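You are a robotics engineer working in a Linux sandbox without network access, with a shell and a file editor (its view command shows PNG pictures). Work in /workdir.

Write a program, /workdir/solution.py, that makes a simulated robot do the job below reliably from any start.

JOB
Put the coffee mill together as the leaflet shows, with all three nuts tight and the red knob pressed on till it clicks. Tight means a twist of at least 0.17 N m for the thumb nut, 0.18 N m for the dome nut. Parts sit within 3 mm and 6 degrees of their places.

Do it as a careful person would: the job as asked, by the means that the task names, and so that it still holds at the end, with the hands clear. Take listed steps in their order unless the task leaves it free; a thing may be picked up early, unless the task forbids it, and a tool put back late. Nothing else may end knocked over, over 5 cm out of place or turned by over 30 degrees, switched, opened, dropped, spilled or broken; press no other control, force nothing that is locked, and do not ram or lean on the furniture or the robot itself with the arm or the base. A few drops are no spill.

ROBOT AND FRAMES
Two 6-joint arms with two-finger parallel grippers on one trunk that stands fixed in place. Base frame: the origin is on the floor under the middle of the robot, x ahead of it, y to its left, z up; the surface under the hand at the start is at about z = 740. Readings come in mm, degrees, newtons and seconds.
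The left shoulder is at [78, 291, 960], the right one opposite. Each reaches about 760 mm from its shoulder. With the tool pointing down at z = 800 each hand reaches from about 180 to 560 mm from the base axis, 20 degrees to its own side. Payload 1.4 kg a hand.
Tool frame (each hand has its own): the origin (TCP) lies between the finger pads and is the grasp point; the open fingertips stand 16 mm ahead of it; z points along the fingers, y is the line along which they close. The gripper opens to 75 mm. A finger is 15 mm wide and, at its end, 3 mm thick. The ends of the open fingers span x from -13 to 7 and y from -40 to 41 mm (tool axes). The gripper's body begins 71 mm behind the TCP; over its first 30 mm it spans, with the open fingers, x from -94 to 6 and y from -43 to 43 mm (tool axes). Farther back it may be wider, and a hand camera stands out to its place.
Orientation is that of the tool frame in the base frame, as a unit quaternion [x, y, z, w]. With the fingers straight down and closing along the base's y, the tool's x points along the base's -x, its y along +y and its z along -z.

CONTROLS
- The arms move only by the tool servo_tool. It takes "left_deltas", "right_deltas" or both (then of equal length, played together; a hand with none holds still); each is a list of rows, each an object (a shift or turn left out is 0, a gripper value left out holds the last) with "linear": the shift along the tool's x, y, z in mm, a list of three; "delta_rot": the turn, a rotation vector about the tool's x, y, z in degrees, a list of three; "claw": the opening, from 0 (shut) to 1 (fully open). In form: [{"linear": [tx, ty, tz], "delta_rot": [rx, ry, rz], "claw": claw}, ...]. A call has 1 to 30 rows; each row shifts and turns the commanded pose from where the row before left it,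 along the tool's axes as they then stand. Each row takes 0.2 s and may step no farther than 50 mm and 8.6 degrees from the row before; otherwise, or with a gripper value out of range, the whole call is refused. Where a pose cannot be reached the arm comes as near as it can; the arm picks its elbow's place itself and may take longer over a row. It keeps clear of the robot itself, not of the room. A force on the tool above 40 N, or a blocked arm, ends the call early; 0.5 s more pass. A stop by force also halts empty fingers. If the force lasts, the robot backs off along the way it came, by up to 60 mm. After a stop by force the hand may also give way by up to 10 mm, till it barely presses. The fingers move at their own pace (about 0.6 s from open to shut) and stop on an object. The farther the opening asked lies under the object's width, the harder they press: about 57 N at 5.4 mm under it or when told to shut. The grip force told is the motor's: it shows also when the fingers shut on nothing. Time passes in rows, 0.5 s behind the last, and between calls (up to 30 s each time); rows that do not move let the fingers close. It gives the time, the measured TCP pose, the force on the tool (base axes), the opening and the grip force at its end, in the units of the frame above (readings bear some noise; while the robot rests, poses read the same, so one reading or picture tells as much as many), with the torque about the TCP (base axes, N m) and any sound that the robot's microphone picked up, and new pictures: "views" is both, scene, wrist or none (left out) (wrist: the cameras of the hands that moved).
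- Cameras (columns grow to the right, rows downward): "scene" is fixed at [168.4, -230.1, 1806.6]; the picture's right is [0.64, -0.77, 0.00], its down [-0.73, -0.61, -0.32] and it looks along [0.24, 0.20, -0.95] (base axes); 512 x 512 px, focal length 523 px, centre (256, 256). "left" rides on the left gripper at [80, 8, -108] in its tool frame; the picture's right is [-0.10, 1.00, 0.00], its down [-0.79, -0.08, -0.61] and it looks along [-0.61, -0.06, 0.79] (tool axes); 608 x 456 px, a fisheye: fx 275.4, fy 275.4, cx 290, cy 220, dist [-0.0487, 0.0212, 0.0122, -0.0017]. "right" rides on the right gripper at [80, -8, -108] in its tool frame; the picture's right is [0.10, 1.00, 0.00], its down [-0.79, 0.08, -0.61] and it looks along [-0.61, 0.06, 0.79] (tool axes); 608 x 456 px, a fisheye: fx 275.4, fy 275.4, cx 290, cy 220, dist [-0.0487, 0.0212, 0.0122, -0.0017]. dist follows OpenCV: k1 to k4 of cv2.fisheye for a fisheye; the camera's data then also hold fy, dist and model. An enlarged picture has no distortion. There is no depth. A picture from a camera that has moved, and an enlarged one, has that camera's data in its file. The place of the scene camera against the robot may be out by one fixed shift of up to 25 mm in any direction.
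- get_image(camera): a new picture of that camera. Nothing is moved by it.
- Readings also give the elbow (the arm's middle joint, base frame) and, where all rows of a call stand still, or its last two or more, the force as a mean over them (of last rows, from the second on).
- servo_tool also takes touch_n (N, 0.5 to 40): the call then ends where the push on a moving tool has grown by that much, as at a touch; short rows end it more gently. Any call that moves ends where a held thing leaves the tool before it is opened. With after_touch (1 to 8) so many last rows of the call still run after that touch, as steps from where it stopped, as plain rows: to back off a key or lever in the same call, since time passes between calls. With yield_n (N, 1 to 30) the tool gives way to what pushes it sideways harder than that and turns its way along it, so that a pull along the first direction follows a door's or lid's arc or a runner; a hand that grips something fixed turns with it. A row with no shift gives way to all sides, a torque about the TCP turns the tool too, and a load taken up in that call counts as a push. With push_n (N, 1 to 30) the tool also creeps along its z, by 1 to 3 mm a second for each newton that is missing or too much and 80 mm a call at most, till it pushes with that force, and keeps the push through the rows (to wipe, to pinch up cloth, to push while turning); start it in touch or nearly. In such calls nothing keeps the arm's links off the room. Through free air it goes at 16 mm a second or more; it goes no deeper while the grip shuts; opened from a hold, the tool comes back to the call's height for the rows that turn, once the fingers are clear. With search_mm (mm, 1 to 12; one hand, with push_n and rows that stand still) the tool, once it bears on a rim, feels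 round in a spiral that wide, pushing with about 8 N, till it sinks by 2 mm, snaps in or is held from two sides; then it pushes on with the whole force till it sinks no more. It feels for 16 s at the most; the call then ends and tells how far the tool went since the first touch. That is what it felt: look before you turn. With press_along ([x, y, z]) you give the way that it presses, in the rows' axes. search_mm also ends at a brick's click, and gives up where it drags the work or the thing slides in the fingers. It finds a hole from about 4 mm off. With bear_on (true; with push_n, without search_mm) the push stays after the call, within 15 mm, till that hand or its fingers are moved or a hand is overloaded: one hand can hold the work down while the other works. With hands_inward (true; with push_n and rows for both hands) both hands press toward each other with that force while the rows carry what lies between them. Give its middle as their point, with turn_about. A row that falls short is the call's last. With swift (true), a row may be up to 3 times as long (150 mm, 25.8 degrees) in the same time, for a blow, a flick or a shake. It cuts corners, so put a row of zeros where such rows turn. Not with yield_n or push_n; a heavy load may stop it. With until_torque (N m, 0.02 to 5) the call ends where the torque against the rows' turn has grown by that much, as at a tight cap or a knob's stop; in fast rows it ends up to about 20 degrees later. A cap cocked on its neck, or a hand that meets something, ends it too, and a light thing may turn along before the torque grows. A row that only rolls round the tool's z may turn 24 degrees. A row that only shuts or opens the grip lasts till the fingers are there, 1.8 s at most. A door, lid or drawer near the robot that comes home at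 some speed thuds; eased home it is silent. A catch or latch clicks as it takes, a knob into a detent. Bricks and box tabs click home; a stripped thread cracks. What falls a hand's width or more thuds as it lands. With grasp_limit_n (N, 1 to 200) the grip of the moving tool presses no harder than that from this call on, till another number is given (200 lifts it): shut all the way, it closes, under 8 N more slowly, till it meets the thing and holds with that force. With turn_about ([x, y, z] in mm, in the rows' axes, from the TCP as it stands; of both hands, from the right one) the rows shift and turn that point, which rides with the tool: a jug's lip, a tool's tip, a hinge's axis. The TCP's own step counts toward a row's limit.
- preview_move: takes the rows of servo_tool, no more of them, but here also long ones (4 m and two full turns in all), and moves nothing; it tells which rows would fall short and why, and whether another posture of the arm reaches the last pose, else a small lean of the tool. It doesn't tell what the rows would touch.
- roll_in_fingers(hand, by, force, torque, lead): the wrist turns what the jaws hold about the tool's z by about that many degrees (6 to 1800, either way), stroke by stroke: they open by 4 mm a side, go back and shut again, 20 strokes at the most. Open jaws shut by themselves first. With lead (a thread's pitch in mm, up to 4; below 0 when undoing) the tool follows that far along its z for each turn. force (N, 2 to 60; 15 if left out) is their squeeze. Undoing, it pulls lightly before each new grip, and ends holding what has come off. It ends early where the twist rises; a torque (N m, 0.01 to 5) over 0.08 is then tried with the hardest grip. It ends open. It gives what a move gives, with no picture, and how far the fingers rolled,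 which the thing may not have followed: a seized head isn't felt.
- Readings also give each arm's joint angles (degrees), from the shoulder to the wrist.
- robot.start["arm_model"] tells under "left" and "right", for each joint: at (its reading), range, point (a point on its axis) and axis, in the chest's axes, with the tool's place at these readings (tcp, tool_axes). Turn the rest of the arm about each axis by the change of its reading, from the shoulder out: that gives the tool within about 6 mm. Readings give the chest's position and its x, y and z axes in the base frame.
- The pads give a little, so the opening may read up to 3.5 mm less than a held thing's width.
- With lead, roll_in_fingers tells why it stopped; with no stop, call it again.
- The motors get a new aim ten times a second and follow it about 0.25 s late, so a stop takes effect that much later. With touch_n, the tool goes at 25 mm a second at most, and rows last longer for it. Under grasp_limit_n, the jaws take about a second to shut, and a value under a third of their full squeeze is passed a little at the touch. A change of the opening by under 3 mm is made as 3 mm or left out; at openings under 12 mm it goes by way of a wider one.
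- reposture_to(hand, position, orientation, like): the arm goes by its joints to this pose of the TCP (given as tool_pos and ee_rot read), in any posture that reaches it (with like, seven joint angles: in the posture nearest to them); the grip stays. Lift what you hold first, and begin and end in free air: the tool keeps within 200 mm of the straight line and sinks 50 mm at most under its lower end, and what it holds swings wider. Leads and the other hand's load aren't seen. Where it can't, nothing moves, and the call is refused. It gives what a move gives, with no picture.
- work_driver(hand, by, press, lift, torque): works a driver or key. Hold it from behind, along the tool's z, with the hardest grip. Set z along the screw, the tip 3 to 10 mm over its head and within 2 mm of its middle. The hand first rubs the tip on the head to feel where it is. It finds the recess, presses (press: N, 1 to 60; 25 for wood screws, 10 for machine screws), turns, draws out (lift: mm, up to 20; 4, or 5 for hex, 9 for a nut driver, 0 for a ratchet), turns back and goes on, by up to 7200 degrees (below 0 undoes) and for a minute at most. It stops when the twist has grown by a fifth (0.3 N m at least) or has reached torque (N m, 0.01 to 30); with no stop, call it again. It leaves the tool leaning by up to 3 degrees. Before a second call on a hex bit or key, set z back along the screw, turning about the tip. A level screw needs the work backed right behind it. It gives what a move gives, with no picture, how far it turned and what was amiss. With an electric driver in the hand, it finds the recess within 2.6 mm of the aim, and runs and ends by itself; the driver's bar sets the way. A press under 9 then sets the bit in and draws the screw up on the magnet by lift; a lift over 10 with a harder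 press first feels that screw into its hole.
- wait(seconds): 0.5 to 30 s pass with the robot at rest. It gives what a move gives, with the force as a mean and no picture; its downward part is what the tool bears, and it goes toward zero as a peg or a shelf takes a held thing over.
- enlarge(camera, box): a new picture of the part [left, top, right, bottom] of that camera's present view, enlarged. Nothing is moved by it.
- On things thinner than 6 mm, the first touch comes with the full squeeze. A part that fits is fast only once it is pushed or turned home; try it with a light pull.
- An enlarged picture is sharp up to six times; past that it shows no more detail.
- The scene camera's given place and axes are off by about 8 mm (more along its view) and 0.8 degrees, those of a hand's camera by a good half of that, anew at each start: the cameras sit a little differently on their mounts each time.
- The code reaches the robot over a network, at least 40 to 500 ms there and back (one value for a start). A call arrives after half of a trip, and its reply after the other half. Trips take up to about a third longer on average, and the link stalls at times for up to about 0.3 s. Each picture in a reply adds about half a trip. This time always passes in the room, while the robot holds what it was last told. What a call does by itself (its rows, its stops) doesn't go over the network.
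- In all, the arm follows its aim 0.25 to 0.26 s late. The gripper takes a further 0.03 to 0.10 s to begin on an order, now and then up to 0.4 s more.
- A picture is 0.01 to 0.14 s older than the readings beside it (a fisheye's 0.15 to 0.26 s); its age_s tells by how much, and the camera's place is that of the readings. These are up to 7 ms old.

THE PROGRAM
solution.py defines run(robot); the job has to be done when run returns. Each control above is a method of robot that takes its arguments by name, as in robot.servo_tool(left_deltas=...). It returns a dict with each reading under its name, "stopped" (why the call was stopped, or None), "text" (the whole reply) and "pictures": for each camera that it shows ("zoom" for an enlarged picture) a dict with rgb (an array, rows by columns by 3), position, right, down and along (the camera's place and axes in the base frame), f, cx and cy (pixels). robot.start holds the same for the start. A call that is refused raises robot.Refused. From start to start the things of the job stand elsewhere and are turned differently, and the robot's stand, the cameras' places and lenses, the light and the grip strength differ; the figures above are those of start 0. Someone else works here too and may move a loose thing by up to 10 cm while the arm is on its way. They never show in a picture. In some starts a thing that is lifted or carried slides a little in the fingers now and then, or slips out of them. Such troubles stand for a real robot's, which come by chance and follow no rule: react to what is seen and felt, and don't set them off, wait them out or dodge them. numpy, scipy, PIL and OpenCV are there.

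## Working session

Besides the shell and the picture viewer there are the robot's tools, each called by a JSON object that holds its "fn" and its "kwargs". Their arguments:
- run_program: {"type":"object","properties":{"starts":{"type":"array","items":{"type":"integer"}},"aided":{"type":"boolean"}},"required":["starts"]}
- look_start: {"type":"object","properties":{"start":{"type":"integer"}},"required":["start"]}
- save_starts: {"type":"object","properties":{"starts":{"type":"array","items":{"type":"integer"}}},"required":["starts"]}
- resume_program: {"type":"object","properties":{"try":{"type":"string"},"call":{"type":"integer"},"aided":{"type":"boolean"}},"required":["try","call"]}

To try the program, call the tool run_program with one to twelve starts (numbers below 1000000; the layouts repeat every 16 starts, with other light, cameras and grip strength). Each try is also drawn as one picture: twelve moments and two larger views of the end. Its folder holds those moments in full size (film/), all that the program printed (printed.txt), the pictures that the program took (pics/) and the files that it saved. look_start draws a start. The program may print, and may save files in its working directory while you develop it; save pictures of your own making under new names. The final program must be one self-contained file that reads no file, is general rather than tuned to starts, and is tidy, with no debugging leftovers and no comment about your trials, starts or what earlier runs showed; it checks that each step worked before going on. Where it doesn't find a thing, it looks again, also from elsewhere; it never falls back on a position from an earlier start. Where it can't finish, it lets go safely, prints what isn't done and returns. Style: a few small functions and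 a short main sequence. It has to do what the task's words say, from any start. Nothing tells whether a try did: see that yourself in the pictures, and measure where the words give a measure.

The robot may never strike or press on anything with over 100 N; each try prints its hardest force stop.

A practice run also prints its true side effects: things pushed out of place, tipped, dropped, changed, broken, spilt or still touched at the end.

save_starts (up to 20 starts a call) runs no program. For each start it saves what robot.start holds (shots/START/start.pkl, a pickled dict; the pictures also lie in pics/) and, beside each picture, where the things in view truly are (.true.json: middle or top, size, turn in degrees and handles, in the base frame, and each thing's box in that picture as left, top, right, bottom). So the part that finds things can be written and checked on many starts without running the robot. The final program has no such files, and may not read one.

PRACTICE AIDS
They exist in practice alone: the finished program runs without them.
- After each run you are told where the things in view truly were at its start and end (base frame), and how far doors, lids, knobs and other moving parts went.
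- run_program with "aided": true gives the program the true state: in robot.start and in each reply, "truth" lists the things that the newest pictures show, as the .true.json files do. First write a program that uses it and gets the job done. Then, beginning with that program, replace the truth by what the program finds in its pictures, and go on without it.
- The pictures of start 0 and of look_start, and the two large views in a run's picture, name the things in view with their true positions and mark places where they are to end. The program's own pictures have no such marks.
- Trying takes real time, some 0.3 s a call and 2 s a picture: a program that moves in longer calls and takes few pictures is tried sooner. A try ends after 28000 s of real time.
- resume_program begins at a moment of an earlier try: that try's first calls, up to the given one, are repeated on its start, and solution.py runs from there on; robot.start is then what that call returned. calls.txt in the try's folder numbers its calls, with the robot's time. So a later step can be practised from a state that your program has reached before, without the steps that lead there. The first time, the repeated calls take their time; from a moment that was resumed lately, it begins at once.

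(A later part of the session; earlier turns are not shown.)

```bash
cd /workdir; cat src/e_calibration.py src/f_world.py src/g_survey.py src/h_finding.py
```

```text
# ---------------------------------------------------------------- calibration on the case

CASE = SHAPES["case"]
FREE = within(25, 6)


class Calibration:
    """A Kalman filter over both arms' errors and the case's place on the mat."""

    def __init__(self, arms, case):
        self.arms = arms
        self.state = np.r_[USUAL_ERRORS, USUAL_ERRORS, case[:2, 3], heading(case[:3, 0])]
        self.spread = np.diag(np.r_[ERROR_SPREAD, ERROR_SPREAD, 30, 30, 5] ** 2.0)
        self.publish()

    def publish(self):
        for k, arm in enumerate(self.arms):
            arm.errors = self.state[30 * k:30 * k + 30]
        self.pose = on_mat(*self.state[60:])

    def correct(self, view):
        """Puts an earlier picture's camera where it is now known to have been."""
        camera = view.arm.camera(view.joints, view.flank)
        view.screens, view.camera = [planes @ view.camera @ inv(camera) for planes in view.screens], camera

    def search(self, view):
        """Looks for the case in a picture, as far round as the filter is unsure, and learns from it."""
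        self.correct(view)
        first = 30 * self.arms.index(view.arm)
        guesses = [view.camera @ inv(view.arm.camera(view.joints, view.flank, state[first:first + 30])) @ on_mat(*state[60:])
                   for state in np.random.default_rng(0).multivariate_normal(self.state, 2 * self.spread, 60)]
        pose = seek(view, CASE, guesses, 40, FREE, tries=6, slack=2.5)[0]
        pose, found, information = fit([view], CASE, pose, FREE, 2)
        log("sighting", view.arm.side, found, untwist(inv(self.pose) @ pose))
        return [(view, self.learn(view, pose, information))] if found > 0.6 else []

    def learn(self, view, case, information):
        """Takes in a sighting of the case; gives where it is seen by the corrected camera."""
        middle, seen = frame(CASE.middle()), inv(view.camera) @ case
        used = np.r_[np.arange(30) + 30 * self.arms.index(view.arm), 60, 61, 62]

        def miss(x):
            camera = view.arm.camera(view.joints, view.flank, x[:30]) @ twist(x[33:])
            return untwist(inv(camera @ seen @ middle) @ on_mat(*x[30:33]) @ middle)

        state = self.state
        for _ in range(2):
            x = np.r_[state[used], np.zeros(6)]
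            rates, rows = slopes(miss, x), np.zeros((6, 63))
            rows[:, used] = rates[:, :33]
            noise = inv(information) + rates[:, 33:] @ inv(within(0.5, 0.17)) @ rates[:, 33:].T
            surprise = miss(x) + rows @ (self.state - state)
            expected = rows @ self.spread @ rows.T + noise
            expected += noise * max(0, surprise @ inv(expected) @ surprise / 15 - 1)
            gain = self.spread @ rows.T @ inv(expected)
            state = self.state - gain @ surprise
        self.state, self.spread = state, self.spread - gain @ rows @ self.spread
        self.publish()
        self.correct(view)
        return view.camera @ seen
# ---------------------------------------------------------------- the things, and moving among them

class Thing:
    """A shape that lies on the mat, or rides on a hand or on the case."""

    def __init__(self, kind, pose, shape=None):
        self.kind, self.shape, self.carrier, self.local = kind, shape or SHAPES[kind], None, pose
        self.reach, self.centre, self.fitted = self.shape.radius(), self.shape.middle(), False

    @property
    def pose(self):
        return self.local if self.carrier is None else self.carrier.pose @ self.local

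    def put(self, pose, carrier=None):
        self.carrier, self.local = carrier, pose if carrier is None else inv(carrier.pose) @ pose

    def middle(self):
        return apply(self.pose, self.centre)

    def skin(self):
        return apply(self.pose, self.shape.skin)

    def solids(self):
        return self.shape.placed(self.pose)

    def gap(self, points):
        """Roughly the least distance of the points from it, up to 40 mm."""
        points = apply(inv(self.pose), points)
        near = points[(abs(points - self.centre) < self.shape.skin.max(0) - self.centre + 40).all(1)]
        return min(gap(near, self.shape.solids), 40) if len(near) else 40


def bearing(arm, place):
    return heading(place[:2] - shoulder(arm.side)[:2])


def lookout(arm, inward=-20, distance=240):
    """A high posture, turned toward the middle by so many degrees; by default out of the way."""
    yaw = -SIDES[arm.side] * inward
    place = apply(frame(shoulder(arm.side), (0, 0, yaw)), (distance, 0, 80))
    return inverse(arm.side, pointing(place, yaw, 10))


def raised(arm, joints, height):
    """The posture with the tool so much higher, drawn back as far as that needs."""
    pose = forward(arm.side, joints)
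    inward = unit((shoulder(arm.side) - pose[:3, 3]) * [1, 1, 0])
    height = min(height, max(0, 1080 - pose[2, 3]))
    for back in range(0, 200 if height else 0, 10):
        higher = inverse(arm.side, frame(inward * back + [0, 0, height]) @ pose)
        if leeway(higher) > 2:
            return higher
    return joints


class Bench:
    """Knows where everything is and moves the arms clear of it."""

    def __init__(self, arms, case):
        self.arms, self.case, self.trunk = arms, Thing("case", case), Thing("trunk", np.eye(4), TRUNK)
        self.things, self.bounds, self.reserved = [self.case, self.trunk], None, np.zeros(GRID.shape[:2], bool)

    def named(self, kind):
        return [thing for thing in self.things if thing.kind == kind]

    def loose(self):
        return [thing for thing in self.things if thing.kind in KIT and thing.carrier is None]

    def carried(self, carrier):
        return [thing for thing in self.things if thing.carrier is carrier]

    def inside(self, margin):
        """The cells that lie on the mat by this margin."""
        return (abs(GRID[..., :2] - self.bounds.mean(0)) < np.ptp(self.bounds, axis=0) / 2 - margin).all(2)

    def other(self, arm):
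        return self.arms[1 - self.arms.index(arm)]

    def solids(self, but=()):
        return [planes for thing in self.things if thing not in but for planes in thing.solids()]

    def room(self, points, but=()):
        """The least distance of the points from the things and from a hand that holds the work."""
        things = self.things + [arm.body() for arm in self.arms if arm.busy]
        return min(thing.gap(points) for thing in things if thing not in but)

    def route(self, arm, goal):
        """A joint path over whatever is in the way."""
        load, routes = self.carried(arm), []
        skin = np.vstack([arm.body().shape.skin] + [apply(thing.local, thing.shape.skin) for thing in load])
        for height in (0, 30, 60, 100, 150, 200):
            stops = [arm.joints, raised(arm, arm.joints, height), raised(arm, goal, height), goal]
            path = [joints for a, b in zip(stops, stops[1:]) if norm(b - a) > 0.01 for joints in swing(a, b)] or [goal]
            hands = np.array([arm.hand(joints) for joints in [arm.joints] + path])
            room = np.array([min(self.room(points, load), points[:, 2].min() - MAT)
                             for points in (apply(hand, skin) for hand in hands)])
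            wanted = np.minimum(*(room[end] - 1 + 0.15 * norm(hands[:, :3, 3] - hands[end, :3, 3], axis=1) for end in (0, -1)))
            routes.append(((room - wanted.clip(None, 20)).min(), path, room.min()))
            if routes[-1][0] > 0:
                break
        log("route", arm.side, len(routes), max(routes, key=lambda route: route[0])[2])
        return max(routes, key=lambda route: route[0])[1]

    def park(self, arm):
        if abs(arm.joints - lookout(arm)).max() > 6:
            arm.follow(self.route(arm, lookout(arm)))

    def travel(self, arm, goal, **options):
        """Takes a hand to a pose or to joint angles, with the other one out of the way."""
        goal = arm.solve(goal) if goal.ndim == 2 else goal
        if leeway(goal) < 0:
            raise Failed(f"the {arm.side} arm can't reach there")
        if not self.other(arm).busy:
            self.park(self.other(arm))
        arm.follow(self.route(arm, goal), **options)

    def watch(self, place, radius, but=(), aside=0):
        """Takes a camera to where it sees a place, if it can from so far aside, and gives its picture."""
        points = place + np.array([(0, 0, 25), (25, 0, 5), (-25, 0, 5), (0, 25, 5), (0, -25, 5), (0, 0, 60)])
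        options, solids = [], self.solids(but)
        for arm, by, (tilt, away) in product(self.arms, (0, -40, 40), ((0, 160), (15, 165), (30, 185), (45, 225), (55, 330))):
            pose = pointing(place, bearing(arm, place) + by, tilt) @ shift(z=-away)
            if leeway(inverse(arm.side, pose)) > 0 and leeway(arm.solve(pose)) > 3:
                seen = 1 - hidden(points, apply(pose, arm.mount[:3, 3]), solids).mean()
                room = self.room(apply(pose, gripper(OPEN).skin))
                options.append((seen - tilt / 200 - abs(abs(by) - aside) / 400 - norm(arm.pose[:3, 3] - place) / 2000
                                - max(0, 25 - room), arm, pose))
        if not options:
            raise Failed("no camera gets there")
        _, arm, pose = max(options, key=lambda option: option[0])
        self.travel(arm, pose)
        return arm.look(place + (0, 0, 20), radius)
# ---------------------------------------------------------------- finding the case

def spot_case(views):
    """Searches wide pictures for the case; a quarter turn is left open."""
    guesses = [on_mat(x, y, yaw) for x in (300, 430, 560) for y in (-170, 0, 170) for yaw in range(0, 90, 10)]
    return max((seek(view, CASE, guesses, 85, within(15, 3), tries=6, slack=3.5) for view in views),
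               key=lambda result: result[1])[0]


def see_case(view, guess, others=()):
    """Fits the case near a rough guess."""
    middle = frame(apply(guess, CASE.middle()))
    sight = unit(middle[:3, 3] - view.camera[:3, 3])
    guesses = [middle @ frame(sight * depth, sight * roll) @ inv(middle) @ guess
               for roll in (-5, -2.5, 0, 2.5, 5) for depth in (-14, 0, 14)]
    pose = seek(view, CASE, guesses, 45, FREE, others, tries=4, slack=2)[0]
    return fit([view], CASE, pose, FREE, 2, others)


def facing(sightings):
    """By how many quarter turns the case was taken wrongly, judged by its studs, slots and front."""
    def score(view, case):
        _, pixels, normals = view.edges(FRONT, case, CASE.placed(case))
        miss, clear = view.match(pixels, normals, 2) if len(pixels) else np.zeros((2, 0))
        return fit([view], CASE, case, FREE, 0.5)[1] + (clear * (abs(miss) < 2) - 0.45).sum() / len(FRONT.points)

    return max((0, 90, 180, 270), key=lambda yaw: sum(score(view, case @ turn(z=yaw)) for view, case in sightings))


def case_views(arm, calibration):
    """Looks at the case from all round, as far as the arm reaches."""
    sightings = []
    for aside, tilt in ((0, 35), (0, 52), (-40, 40), (-45, 22), (-85, 22), (0, 15), (45, 22), (85, 22), (40, 40)):
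        middle = apply(calibration.pose, (0, 0, 65))
        pose = pointing(middle, bearing(arm, middle) + aside, tilt) @ shift(z=-190)
        if leeway(arm.solve(pose)) > 4 and gap(apply(pose, gripper(OPEN).skin), TRUNK.solids) > 25:
            arm.follow(swing(arm.joints, arm.solve(pose)))
            sightings += calibration.search(arm.look(middle, 135))
    return sightings


def calibrate(arms):
    """Finds the arms' errors; gives the case's pose."""
    views, sightings = [], []
    for arm in arms:
        arm.follow(swing(arm.joints, lookout(arm)))
    for arm in arms:
        arm.follow(swing(arm.joints, lookout(arm, 35, 330)))
        views.append(arm.look())
        arm.follow(swing(arm.joints, lookout(arm)))
    calibration = Calibration(arms, spot_case(views))
    for view in views:
        calibration.search(view)
    for arm in arms:
        sightings += case_views(arm, calibration)
        arm.follow(swing(arm.joints, lookout(arm)))
    if len(sightings) < 4 or len({view.arm for view, _ in sightings}) < 2:
        raise Failed("the case was not found")
    right_way = turn(z=facing(sightings))
    fits = [(view, *see_case(view, case @ right_way)) for view, case in sightings]
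    calibration = Calibration(arms, calibration.pose @ right_way)
    for view, case, found, information in fits:
        if found > 0.88 * np.median([fitted[2] for fitted in fits if fitted[0].arm is view.arm]):
            calibration.learn(view, case, information)
    return calibration.pose
# ---------------------------------------------------------------- what lies where

POSTS = ((0, 330), (35, 330), (70, 330), (40, 200))
CELL = 2.5
GRID = np.dstack(np.meshgrid(np.arange(120, 820, CELL), np.arange(-600, 600, CELL), [MAT + 3], indexing="ij"))
# kind: half the width of its footprint, its tint against the mat's, the leans at which it can rest
LOOKS = {
    "drawer": (46, (-0.3, 0.13), (0, 90, -90, 180)), "hopper": (29, (-0.45, 0.18), (0, 77, 180)),
    "crank": (10, (-0.14, -0.16), (0, 90, -90, 180)), "lid": (33, (-0.7, 0.32), (0, 148, 180)),
    "ring burr": (20, (-0.04, -0.07), (0, 90, 180)), "spindle": (14, (-0.08, -0.01), (0, 96)),
    "knob": (13, (-1.07, -0.04), (78, 0, 180)), "collar": (16, (-0.13, -0.14), (0, 90)),
    "thumb nut": (12, (-0.35, 0.63), (0, 90, 180)), "dome nut": (12, (-0.08, -0.05), (0, 90, 165)),
    "bush": (9, (-0.15, -0.07), (0, 90, 180)), "block": (30, (-0.35, 0.25), (0,)),
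}
PERIODS = {"drawer": 360, "crank": 360, "hopper": 180, "ring burr": 180, "block": 90}


def disc(diameter):
    return cv2.getStructuringElement(cv2.MORPH_ELLIPSE, (int(diameter) | 1,) * 2)


def depth_of(mask):
    """How far each cell lies inside a mask, in mm."""
    return CELL * cv2.distanceTransform(mask.astype(np.uint8), cv2.DIST_L2, 5)


def cells(points):
    index = np.round((points[..., :2] - GRID[0, 0, :2]) / CELL).astype(int).clip(0, np.array(GRID.shape[:2]) - 1)
    return index[..., 0], index[..., 1]


def footprint(clouds, margin=0):
    """The cells within a margin of the ground that these clouds of points span."""
    mask = np.zeros(GRID.shape[:2], np.uint8)
    for points in clouds:
        cv2.fillConvexPoly(mask, cv2.convexHull(np.column_stack(cells(points)[::-1]).astype(np.int32)), 1)
    return depth_of(mask == 0) <= margin


def ground_tint(views, zone):
    """The commonest tint in a zone."""
    tints = np.vstack([view.tints(GRID[zone][::7]) for view in views])
    some = tints[::len(tints) // 200 + 1]
    return some[(norm(some[:, None] - some, axis=2) < 0.04).sum(0).argmax()]


def looks_bare(view, ground):
    """The cells where a picture shows nothing but smooth ground of this tint."""
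    slope = np.hypot(*(cv2.Sobel(view.vivid.mean(2), -1, *way) for way in ((1, 0), (0, 1))))
    bare = ((norm(tint(view.vivid) - ground, axis=2) < 0.075) & (slope < 0.19)).astype(np.uint8)
    bare = cv2.morphologyEx(bare, cv2.MORPH_OPEN, disc(11 if view.dist is None else 5))
    return cv2.remap(bare, view.project(GRID).astype(np.float32), None, cv2.INTER_NEAREST) > 0


def bare_votes(bench, views):
    """In how many of the pictures each cell shows the bare mat."""
    around = abs(norm(GRID - bench.case.pose[:3, 3], axis=2) - 150) < 40
    for arm in bench.arms:
        arm.mat_tint = ground_tint([view for view in views if view.arm is arm], around)
    return np.sum([looks_bare(view, view.arm.mat_tint) for view in views], 0, np.uint8)


def leaflet(bare):
    """The leaning sheet behind which no mat shows."""
    options = []
    for yaw in range(-30, 31, 2):
        points = apply(turn(z=-yaw), GRID[bare & (depth_of(bare) < 4)])
        for y in range(-600, 600, 5):
            front = np.sort(points[abs(points[:, 1] - y) < 205, 0])[-8:-7]
            options += [turn(z=yaw) @ shift(x, y, MAT) for x in front]
    sides = np.percentile(GRID[bare][:, 1], (3, 97)) + (150, -150)
    pose = min((pose for pose in options if sides[0] < pose[1, 3] < sides[1]), key=lambda pose: pose[0, 3])
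    return Thing("leaflet", pose, Shape().solid([(x, y, z) for x, z in ((0, 0), (-4, 8), (130, 268), (195, 0))
                                                 for y in (-215, 215)]))


def note_surroundings(bench, views, bare):
    """Notes the mat's bounds, the leaflet, the trunk's edge and that things may lie beside the mat."""
    rows, columns = (np.flatnonzero(bare.sum(axis) > 25)[[0, -1]] for axis in (1, 0))
    bench.bounds = GRID[rows, columns, :2]
    kerb = Shape().block((100, 800), (-150, 150), (0, 50))
    bench.things += [leaflet(bare), Thing("kerb", on_mat(0, bench.bounds[1, 1] + 165), kerb)]
    bench.trunk.put(max((fit(views, SLAB_EDGE, shift(x), within((9, 0.1, 0.1), 0.01), 4) for x in range(-30, 31, 10)),
                        key=lambda result: result[1])[0])
    log("surroundings", bench.bounds.ravel(), bench.things[-2].pose[:2, 3], bench.trunk.pose[0, 3])


def spots(taken, zone):
    """The widest places of the footprints."""
    depth = cv2.GaussianBlur(depth_of(cv2.morphologyEx(taken.astype(np.uint8), cv2.MORPH_CLOSE, disc(3))), (0, 0), 1)
    peaks = zone & (depth >= cv2.dilate(depth, disc(9))) & (depth > 6) & (depth < 65)
    found = []
    for half, x, y in sorted(zip(depth[peaks], *GRID[peaks].T[:2]), reverse=True):
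        if all(np.hypot(x - place[0], y - place[1]) > max(size, 15) for place, size in found):
            found.append((np.array([x, y, MAT]), half))
    return [place for place, _ in found]


def resting(kind, place, yaw=0, tip=0):
    """The pose of a part that lies with its middle over a place, tipped by so much."""
    pose = turn(z=yaw) @ turn(x=tip) @ frame(-SHAPES[kind].middle())
    return frame(place) @ shift(z=-apply(pose, SHAPES[kind].skin)[:, 2].min()) @ pose


def guesses(kind, place, tip):
    period = PERIODS.get(kind, 360 if tip % 180 else 1)
    step = np.clip(400 / SHAPES[kind].radius(), 6, 20) if period > 1 else 1
    return [resting(kind, place, yaw, tip) for yaw in np.arange(0, period, step)]


def lying(pose):
    """What is known of a thing that lies on a level surface: its height and its lean."""
    return within((15, 15, 1.5), (0.6, 0.6, 20), inv(pose))


def slid(view, shape, guess, reach, slack, others):
    """Sweeps a guess over the picture, keeping its height."""
    score, pose = view.sweep(shape, guess, reach, slack, others)
    sight = apply(pose, shape.middle()) - view.camera[:3, 3]
    return score, frame(sight / sight[2] * (guess[2, 3] - pose[2, 3])) @ pose


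def likeness(view, kind, pose, others):
    """How well the colours inside a part's outline suit it."""
    shape, eye = SHAPES[kind], view.camera[:3, 3]
    points = apply(pose, shape.middle() + 0.9 * (shape.skin - shape.middle()))
    tints = view.tints(points[~hidden(points, eye, others + view.screens)]) - view.arm.mat_tint
    if len(tints) < 0.3 * len(points):
        return -1
    return -0.8 * max(0, norm(np.median(tints, axis=0) - LOOKS[kind][1]) - 0.12)


def fit_lying(view, shape, guess, reach, others):
    """Fits a lying part near a guess; gives its pose and the share of its edges that were found."""
    swept = guess
    for _ in range(3):
        swept = slid(view, shape, swept, reach, 0.8, others)[1]
    return max((fit([view], shape, pose, lying(pose), 1.2, others)[:2] for pose in (swept, guess)), key=lambda result: result[1])


def recognise(view, place, kind, tips, reach, others):
    """Fits a kind of part near a place; gives the best score and the thing."""
    shape, results = SHAPES[kind], []
    reach = max(reach, shape.radius() - LOOKS[kind][0] + 10)
    for tip in tips:
        swept = sorted((slid(view, shape, guess, reach, 1.5, others) for guess in guesses(kind, place, tip)),
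                       key=lambda result: -result[0])
        for _, pose in swept[:4]:
            pose, found = fit_lying(view, shape, fit([view], shape, pose, lying(pose), 2.5, others)[0], 14, others)
            results.append((found + likeness(view, kind, pose, others), Thing(kind, pose)))
    return max(results, key=lambda result: result[0])


def missing(bench):
    return {kind for kind in LOOKS if len(bench.named(kind)) < max(1, KIT.count(kind))}


def inspect(bench, place, reach, tipped):
    """Looks closely at a place, twice if in doubt, and notes the missing thing that lies there."""
    kerbs, kinds, scores = bench.named("kerb"), missing(bench), []
    for aside, radius, reach in ((0, 70 + reach, reach), (40, 75, 10)):
        view, others = bench.watch(place, radius, aside=aside), bench.solids(kerbs)
        sightings = [recognise(view, place, kind, LOOKS[kind][2][:3 * tipped + 1], reach, others) for kind in kinds]
        sightings = [(score, thing) for score, thing in sightings
                     if bench.room((thing.skin() + thing.middle()) / 2, kerbs) > 0 and score > 0.45]
        if not sightings:
            return
        score, thing = max(sightings, key=lambda sighting: sighting[0])
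        log("inspected", thing, view, thing.pose, score, others, place)
        if score > (1.2 - scores[0] if scores else 0.75):
            log("found", thing.kind, score, thing.middle(), lean(thing.pose))
            return bench.things.append(thing)
        kinds, scores = [thing.kind for _, thing in sightings], [score]
        place = np.r_[thing.middle()[:2], place[2]]


def hiding_places(bench, unknown, near):
    """Where a part may be that shows no footprint of its own, the nearest places first."""
    share = cv2.blur((unknown & bench.inside((0, -150))).astype(np.float32), (21, 21))[20::20, ::20]
    places = [place - (0, 0, 3) for place in GRID[20::20, ::20][share > 0.1] if bench.room(place[None], bench.named("kerb")) > 6]
    places += [*apply(bench.case.pose, [(45, -45, TOP), (-45, 45, TOP)])]
    return sorted(places, key=lambda place: norm(place[:2] - near[:2]) + 2 * abs(place[1] - place[1].clip(*bench.bounds[:, 1])))


def survey(bench, near=None):
    """Looks over the whole mat, and finds the parts that are not known or not where they were."""
    views = []
    for arm, post in product(bench.arms, POSTS):
        bench.travel(arm, lookout(arm, *post))
        views.append(arm.look())
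    votes = bare_votes(bench, views)
    bare = votes > 0
    if bench.bounds is None:
        note_surroundings(bench, views, bare)
    for part in bench.loose():
        if bare[cells(part.skin())].mean() > 0.7:
            bench.things.remove(part)

    def unknown(clear, margin):
        return ~clear & ~footprint([thing.skin() for thing in bench.things if thing.kind in SHAPES], margin)

    def search(places, reach, tipped):
        for place in places:
            if missing(bench) - ({"block"} if tipped else set()) and bench.room(place[None] + (0, 0, 2), bench.named("kerb")) > 6:
                inspect(bench, place, reach, tipped)

    for clear, margin in ((bare, 4), (votes > 0.35 * cv2.dilate(votes, disc(15)), 25)):
        places = spots(unknown(clear, margin), bench.inside(5))
        search(sorted(places, key=lambda place: place[1] > bench.case.pose[1, 3]), 25, near is not None)
    search(hiding_places(bench, unknown(bare, 4), bench.case.middle() if near is None else near)[:30], 40, True)
```

```bash
cd /workdir; cat src/i_handling.py src/j_fitting.py
```

```text
# ---------------------------------------------------------------- taking hold and letting go

ROUND, ALONG, ACROSS = range(0, 360, 15), (0, 180), (90, 270)
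# kind: where it is pinched, how far the fingertips go past that, its width there, the hand's headings on it
GRIPS = {
    "case": [((0, y, 96), 4, 45, ALONG) for y in (-44.3, 44.3)] + [((x, 0, 96), 4, 45, ACROSS) for x in (-44.3, 44.3)],
    "drawer": [((x, -3.8, 38), 8, 8, ALONG) for x in (-20, 20)] + [((x, 48, 31), 8, 5, ACROSS) for x in (-40.6, 40.6)]
    + [((0, 103, 31), 8, 5, ALONG)],
    "spindle": [((0, 0, 66), 8, 10, ROUND)], "ring burr": [((0, 0, 18), 3.5, 42, ROUND)],
    "hopper": [((0, 0, 40), 7, 66, ROUND)], "thumb nut": [((0, 0, 8.7), 4.7, 24, ROUND)],
    "bush": [((0, 0, 19), 6, 21, ROUND)], "lid": [((0, 0, 9.5), 4, 30, ROUND)],
    "collar": [((0, 0, 4.5), 3, 34, ROUND)], "crank": [((0, 0, 6), 4, 22, ROUND)],
    "dome nut": [((0, 0, 5), 3.5, 26, ROUND)], "knob": [((0, 0, 27), 9, 28, ROUND)],
}
WEIGHTS = {"case": 8.5, "drawer": 1.0, "hopper": 0.7, "spindle": 0.5, "crank": 0.4}
TILTS = (0, 8, 16, 24, 32, 40, 48, -8, -16)
TIPPING_TILTS = (-36, -30, -24, 42, 48, 54)
SPARE = 14


class Lost(Failed):
    """A part is not where it should be."""

    def __init__(self, part, why):
        super().__init__(f"the {part.kind} {why}")
        self.part = part


def pinching(place, yaw, tilt):
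    """The tool pose whose fingertips reach down to a place."""
    forward_by = np.clip(tilt / 10, -3.5, 3.5)
    corner = (6.5 - abs(forward_by)) * abs(np.sin(np.radians(tilt)))
    return above(pointing(place, yaw, tilt) @ shift(-forward_by, 0, -16), corner)


def upright(pose):
    return lean(pose) < 20


def slant(hand):
    """How far the fingers are from pointing down."""
    return 180 - lean(hand)


def hover(part):
    return np.array([0, 0, 70 if part.kind == "spindle" else 40])


class Grip:
    """A hand's pose on a part."""

    def __init__(self, arm, pose, width):
        self.arm, self.pose, self.width = arm, pose, width
        self.opening = min(OPEN, width + SPARE)

    def ease(self, bench, pose, way, but):
        """How well the open hand gets to the part at a pose, coming along a way; at 0 it can't."""
        hands = [frame(way * share) @ pose @ self.pose for share in (0, 0.4, 1)]
        if any(leeway(inverse(self.arm.side, above(hand, -15))) < -10 for hand in hands[::2]):
            return 0
        skin = gripper(self.opening).skin
        height = apply(hands[0], skin)[:, 2] - MAT - np.where(skin[:, 2] < -20, 6, -4)
        if height.min() < 0:
            return 0
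        spare = min(leeway(self.arm.solve(hand)) for hand in hands[::2]) - 2
        if spare < 0:
            return 0
        room = min(bench.room(apply(hand, skin), but) for hand in hands) - 2
        return np.clip(min(spare / 12, room / 6, height.min() / 4), 0, 1) ** 0.5 * (1 - slant(hands[0]) / 100)


def grips(bench, part, pose, tilts=TILTS):
    """The grips that a part's own shape leaves free when it lies at a pose."""
    floor = apply(pose, part.shape.skin)[:, 2].min() + 1.5
    for site, depth, width, yaws in GRIPS[part.kind]:
        place = apply(pose, site) - (0, 0, depth)
        place[2] = max(place[2], floor)
        along, yaws = (pose[:3, 0], yaws) if abs(pose[2, 2]) > 0.7 else (pose[:3, 2], ALONG)
        skin = gripper(min(OPEN, width + SPARE)).skin
        for yaw, tilt in product(yaws, tilts):
            hand = inv(pose) @ pinching(place, heading(along) + yaw, tilt)
            if part.kind == "case" or gap(apply(hand, skin[skin[:, 2] > -60]), part.shape.solids) > 1:
                yield from (Grip(arm, hand, width) for arm in bench.arms)


def rated(bench, part, pose, candidates):
    """The grips that serve at a pose, the easiest first."""
    pairs = [(grip.ease(bench, pose, hover(part), [part, *bench.carried(part)]), grip) for grip in candidates]
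    return sorted((pair for pair in pairs if pair[0] > 0), key=lambda pair: -pair[0])


def choose(bench, part, pairs, goals, way):
    """The best of the rated grips that also serves at one of the goals, and that goal."""
    best, plan = 0, None
    for ease, grip in pairs:
        for goal in sorted(goals, key=lambda goal: abs(wrap(heading((goal @ grip.pose)[:3, 1]) - 90
                                                            - bearing(grip.arm, goal[:3, 3])))):
            if ease > best + 0.03:
                both = min(ease, grip.ease(bench, goal, way, [part, *bench.carried(part)]))
                if both > best + 0.03 * (plan is not None):
                    best, plan = both, (grip, goal)
    return plan


def free_places(bench, part, toward):
    """Places on the mat with room for a part, those handy for the arms and near a point first."""
    taken = footprint([thing.skin() for thing in bench.things if thing not in (part, bench.trunk)]) | bench.reserved
    room = depth_of(~taken & bench.inside(0) & (GRID[..., 0] > bench.trunk.pose[0, 3] + 170)) - LOOKS[part.kind][0]
    reach = np.minimum(*(norm(GRID[..., :2] - shoulder(side)[:2], axis=2) for side in SIDES))
    cost = (0.2 * norm(GRID[..., :2] - toward[:2], axis=2) + 2 * (45 - room).clip(0) + 1.5 * (reach - 400).clip(0)
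            + 1.5 * (270 - reach).clip(0) + (250 - GRID[..., 0]).clip(0) + 999 * (room < 12))
    for _ in range(16):
        place = GRID.reshape(-1, 3)[cost.argmin()] - (0, 0, 3)
        cost[norm(GRID - place, axis=2) < 35] = np.inf
        yield place


def placings(bench, part, stance, place):
    """The poses with this stance over a place in which a part touches nothing."""
    stance = frame(-apply(stance, part.centre)) @ stance
    stance = shift(z=-apply(stance, part.shape.skin)[:, 2].min()) @ stance
    poses = [frame(place, (0, 0, yaw)) @ stance for yaw in range(0, 360, 20)]
    clouds = (apply(pose, part.shape.skin) for pose in poses)
    return [pose for pose, points in zip(poses, clouds)
            if bench.room(points, [part]) > 12 and not bench.reserved[cells(points)].any()]


def level(pose):
    """The pose with its small lean taken out."""
    return frame(pose[:3, 3], (0, 0, heading(pose[:3, 0]))) if upright(pose) else pose


def shifting(bench, part, toward, suits=lambda pose: True):
    """A plan to set a part down elsewhere, as it lies, at a pose that suits."""
    pairs = rated(bench, part, part.pose, grips(bench, part, part.pose))
    for place in free_places(bench, part, toward) if pairs else ():
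        goals = placings(bench, part, level(part.pose), place)
        while plan := choose(bench, part, pairs, goals, hover(part)):
            if suits(plan[1]):
                return plan
            goals = [goal for goal in goals if goal is not plan[1] and (part.kind in PERIODS or not upright(goal))]


def righting(bench, part, pose):
    """A plan to tip a part from a pose toward upright: from upside down onto its side, from there onto its foot."""
    wanted = 0 if lean(pose) < 135 else 90
    pairs = rated(bench, part, pose, grips(bench, part, pose, TIPPING_TILTS))
    for place, (ease, grip) in product(list(free_places(bench, part, pose[:3, 3]))[:5], pairs[:8]):
        tipped = (frame(turn=(pose @ grip.pose)[:3, 1] * way * (lean(pose) - wanted)) @ pose for way in (1, -1))
        for stance in (stance for stance in tipped if abs(lean(stance) - wanted) < 15):
            plan = choose(bench, part, [(ease, grip)], placings(bench, part, level(stance), place), hover(part))
            if plan:
                return plan


def refit(view, thing, holds, reach, others):
    """Fits a thing near where it should be; gives the share of its edges that were found."""
    guesses = [view.sweep(thing.shape, thing.pose, reach, 0.8, others)[1], thing.pose]
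    pose, found, _ = max((fit([view], thing.shape, guess, holds, 1.2, others) for guess in guesses),
                         key=lambda result: result[1])
    log("refit", thing, view, pose, found, others)
    thing.put(pose, thing.carrier)
    return found


def see_mill(bench, view):
    """Takes the mill to be where this picture shows it."""
    parts = [part for part in bench.named("spindle") if part.fitted]
    mill = Thing("mill", bench.case.pose, Shape().add(CASE))
    for part in parts:
        mill.shape.add(part.shape, part.local)
    if refit(view, mill, within(4, (0.7, 0.7, 3)), 10, bench.solids([bench.case, *parts])) < 0.45:
        raise Lost(bench.case, "is not where it was")
    bench.case.put(mill.pose)


def see_held(bench, view, part):
    """Measures how a part sits in the fingers."""
    return refit(view, part, within(2, (1.5, 1.5, 3)), 8, bench.solids([part]))


def locate(bench, arm, part, reach):
    """Looks at a part before the fingers and notes where it lies."""
    view, others = arm.look(part.middle(), part.reach + reach + 8), bench.solids([part, *bench.named("kerb")])
    if part is bench.case:
        return see_mill(bench, view)
    pose, found = fit_lying(view, part.shape, part.pose, reach, others)
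    log("locate", part, view, pose, found, others)
    if found + likeness(view, part.kind, pose, others) < 0.5:
        raise Lost(part, "is not where it was")
    part.put(pose)


def take(bench, part, grip):
    """Takes hold of a part."""
    arm = grip.arm

    def hand(height):
        return above(part.pose @ grip.pose, height)

    bench.travel(arm, hand(hover(part)[2]), width=grip.opening)
    arm.resync()
    locate(bench, arm, part, 12)
    arm.move(hand(hover(part)[2]), 2.5)
    arm.move(hand(3))
    locate(bench, arm, part, 5)
    arm.settle(hand(0), 1.2)
    arm.jaws(0)
    log("shut", part.kind, arm.width, untwist(inv(hand(0)) @ arm.pose))
    if not grip.width - 6 < arm.width < grip.width + 3:
        arm.jaws(grip.opening)
        raise Lost(part, "was missed by the fingers")
    part.put(part.pose, arm)
    arm.load = (apply(part.local, part.centre), WEIGHTS.get(part.kind, 0))


def lift(bench, arm, part, height):
    arm.move(above(arm.pose, height))
    see_held(bench, arm.look(part.middle(), part.reach + 15), part)


def let_go(arm, part, way, carrier=None):
    pose, arm.load = part.pose, (np.zeros(3), 0)
    arm.relax()
    arm.jaws(min(OPEN, arm.width + SPARE))
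    part.put(pose, carrier)
    arm.move(frame(way) @ arm.pose)


def set_down(bench, arm, part, goal):
    """Stands a held part on the mat."""
    bench.travel(arm, above(goal @ inv(part.local), 25))
    see_held(bench, arm.look(part.middle(), part.reach + 15), part)
    arm.move(above(goal @ inv(part.local), 4))
    arm.settle(above(goal @ inv(part.local), 4), 1.5, part.local[:3, 3], (0.3, 0.3, 0.7, 1, 1, 0.1))
    arm.move(above(goal @ inv(part.local), -2))
    let_go(arm, part, hover(part))
    part.put(goal)
    locate(bench, arm, part, 12)


def carry(bench, part, plan):
    """Picks a part up and sets it down as planned."""
    if plan is None:
        raise Failed(f"no grip serves for the {part.kind}")
    grip, goal = plan
    log("carry", part.kind, grip.arm.side, slant(part.pose @ grip.pose), slant(goal @ grip.pose), goal[:3, 3], lean(goal))
    take(bench, part, grip)
    lift(bench, grip.arm, part, 20)
    set_down(bench, grip.arm, part, goal)


def fetch(bench, part, goals, way, usable):
    """Picks a part up by a grip that serves at one of the goals, shifting or righting it first if need be."""
    def direct(pose):
        tilts = TILTS if upright(pose) else TIPPING_TILTS
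        return choose(bench, part, rated(bench, part, pose, filter(usable, grips(bench, part, pose, tilts))), goals, way)

    def onward(pose):
        return direct(pose) or not upright(pose) and righting(bench, part, pose)

    for _ in range(6):
        plan = direct(part.pose)
        if plan:
            log("fetch", part.kind, plan[0].arm.side, slant(part.pose @ plan[0].pose))
            take(bench, part, plan[0])
            lift(bench, plan[0].arm, part, 20)
            return plan[1]
        toward = goals[0][:3, 3]
        carry(bench, part, onward(part.pose) or shifting(bench, part, toward, onward) or shifting(bench, part, toward))
    raise Failed(f"the {part.kind} can't be got hold of the right way")
# ---------------------------------------------------------------- fitting the parts

# kind: what it is fitted to, its seat's height on that, the heights over the seat at which it meets something,
# how much its turn matters
SEATS = {
    "drawer": ("case", 13.8, [105.6], 0.8), "spindle": ("case", 79, [11], 0), "ring burr": ("case", 90, [10], 0.4),
    "hopper": ("case", 100, [60, 12], 1), "thumb nut": ("case", 102.5, [9.5], 0),
    "bush": ("spindle", 54.5, [58.5], 0), "lid": ("spindle", 68, [14], 0), "collar": ("spindle", 82, [31], 0),
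    "crank": ("spindle", 93, [20], 0.25), "dome nut": ("spindle", 104.6, [8.4], 0), "knob": ("crank", 8.2, [17.4], 0),
}
SPINDLE_TIP, DRAWER_LEFT_OUT = 192, 46


class Fitting:
    """Brings a part to its seat, by pictures that show them both."""

    def __init__(self, bench, part, yaws, place=(0, 0), usable=lambda grip: slant(grip.pose) < 50):
        """Fetches the part and holds it before one of the seats at this place."""
        base, level, self.entries, keyed = SEATS[part.kind]
        self.bench, self.part, self.base = bench, part, bench.named(base)[0]
        self.axis, self.nose, self.weights = np.eye(4), np.zeros(3), (1, 1, 0.3, 0.25, 0.25, 0.02 + keyed)
        goals = [self.base.pose @ frame((*place, level), (0, 0, yaw)) for yaw in yaws]
        clear = 12 + self.entries[0]
        if part.kind == "drawer":
            self.axis, self.nose, self.weights = turn(x=90), np.array([0, 105.6, 0]), (1, 1, 1, 0.6, 0.6, keyed)
            goals = [goal @ shift(y=-DRAWER_LEFT_OUT) for goal in goals]
        elif part.kind != "spindle" and not any(place):
            clear = 12 + SPINDLE_TIP + MAT - goals[0][2, 3]
        way = (goals[0] @ self.axis)[:3, 2] * (clear - DRAWER_LEFT_OUT * (part.kind == "drawer"))
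        goal = inv(self.base.pose) @ fetch(bench, part, goals, way, usable)
        self.seat, self.arm = frame((*place, level), (0, 0, heading(goal[:3, 0]))), part.carrier
        bench.travel(self.arm, self.hand(clear))
        self.look()
        self.arm.settle(self.hand(clear), 2)

    def hand(self, height, x=0, y=0, yaw=0):
        """The hand's pose that has the part so far from its seat."""
        offset = self.axis @ frame((x, y, height), (0, 0, yaw)) @ inv(self.axis)
        return self.base.pose @ self.seat @ offset @ inv(self.part.local)

    def miss(self):
        return untwist(inv(self.base.pose @ self.seat @ self.axis) @ self.part.pose @ self.axis)

    def look(self):
        view = self.arm.look(apply(self.part.pose, self.nose * 0.6), 80 + 0.4 * norm(self.nose))
        see_mill(self.bench, view)
        if self.base is not self.bench.case:
            see_base(self.bench, view, self.base)
        if see_held(self.bench, view, self.part) < 0.35:
            raise Lost(self.part, "is not in the fingers as it was")
        log("miss", self.miss())

    def aim(self, height, tolerance):
        for _ in range(3):
            self.arm.settle(self.hand(height), tolerance, apply(self.part.local, self.nose), self.weights)
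            self.look()
            if norm(self.arm.way(self.hand(height), apply(self.part.local, self.nose), self.weights)) < 1.5 * tolerance:
                break

    def lower(self, height, enough):
        """Goes in toward a height, and feels round if the part catches; tells whether it got far enough."""
        self.arm.move(self.hand(height))
        for radius in (0.8, 1.6, 2.4):
            log("lower", height, self.miss())
            if self.miss()[2] < enough:
                return True
            self.arm.follow([self.arm.solve(self.hand(height, radius * np.cos(a), radius * np.sin(a)))
                             for a in np.radians(range(0, 405, 45))] + [self.arm.solve(self.hand(height))])
        log("lower", height, self.miss())
        return self.miss()[2] < enough

    def enter(self, entry, depth=7):
        for _ in range(3):
            self.arm.move(self.hand(entry + 4))
            self.aim(entry + 3, 0.6)
            if self.lower(entry - depth, entry - depth / 2):
                return
        raise Failed(f"the {self.part.kind} does not go in")

    def slide(self, height):
        """Slides the part on till it is so far from its seat, or stops."""
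        while self.miss()[2] > height + 16 and self.lower(self.miss()[2] - 14, self.miss()[2] - 10):
            pass
        self.lower(height - 2, height + 2.5)

    def leave(self):
        """Lets go, draws the fingers clear and looks how far the part is from its seat."""
        tips = apply(self.arm.pose, (0, 0, 16))[2] - MAT
        over_spindle = norm(self.arm.pose[:2, 3] - self.bench.case.pose[:2, 3]) < 40
        let_go(self.arm, self.part, (0, 0, max(25, (SPINDLE_TIP + 12 - tips) * over_spindle)), self.bench.case)
        return self.check()

    def check(self):
        view = self.arm.look(self.part.middle(), 85)
        see_mill(self.bench, view)
        seat, others = self.base.pose @ self.seat, self.bench.solids([self.part])
        pose, found, _ = max((fit([view], self.part.shape, guess, within((1, 1, 2), 3), 1.5, others)
                              for guess in (self.part.pose, seat)), key=lambda result: result[1])
        log("mounted", self.part, view, pose, found, others, untwist(inv(seat) @ pose))
        self.part.put(pose, self.bench.case)
        return self.miss()


def see_base(bench, view, base):
    """Measures how the spindle leans and is turned, or where the crank points."""
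    pivot = frame(-base.centre + ((0, 0, 10) if base.kind == "spindle" else (0, 0, 0)))
    about_pivot = slopes(lambda x: untwist(inv(pivot) @ twist(x) @ pivot), np.zeros(6))
    holds = about_pivot.T @ within(0.3, (0.6, 0.6, 8)) @ about_pivot
    others = bench.solids([base])
    pose, found, _ = fit([view], base.shape, base.pose, holds, 1.0, others)
    log("base", base, view, pose, found, others)
    if found > 0.4:
        base.put(pose, bench.case)


def see_square(bench, spindle):
    """Finds how the spindle's square end is turned."""
    view = bench.watch(apply(spindle.pose, (0, 0, 80)), 45, bench.carried(bench.case))
    see_mill(bench, view)
    see_base(bench, view, spindle)
    others, scores = bench.solids([spindle]) + spindle.solids(), []
    for yaw in range(0, 90, 3):
        pose, found, _ = fit([view], SQUARE, spindle.pose @ turn(z=yaw), within(0.3, (0.1, 0.1, 1)), 0.3, others)
        scores.append((found, yaw))
    log("square", np.array(scores)[:, 0])
    spindle.put(spindle.pose @ turn(z=max(scores)[1]), bench.case)
    log("square", spindle, view, spindle.pose, max(scores)[0], others)


def see_crank(bench, view):
    """Finds where the crank points."""
    crank = bench.named("crank")[0]
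    others = bench.solids([crank])
    crank.put(max((crank.pose @ turn(z=yaw) for yaw in np.arange(0, 360, 1.5)),
                  key=lambda pose: view.sweep(crank.shape, pose, 0, 1.5, others)[0]), bench.case)
    see_base(bench, view, crank)
    return heading(crank.local[:3, 0])


def mount(bench, part, yaws=ROUND):
    """Slides a part down to its seat."""
    fitting = Fitting(bench, part, yaws)
    for entry in fitting.entries:
        fitting.enter(entry)
    fitting.slide(0)
    miss = fitting.leave()
    if norm(miss[:2]) > 3 or miss[2] > 3.5 or norm(miss[3:5]) > 6:
        raise Lost(part, "is not on its seat")
    part.fitted = True


def mount_crank(bench, crank):
    see_square(bench, bench.named("spindle")[0])
    mount(bench, crank, range(0, 360, 90))
```

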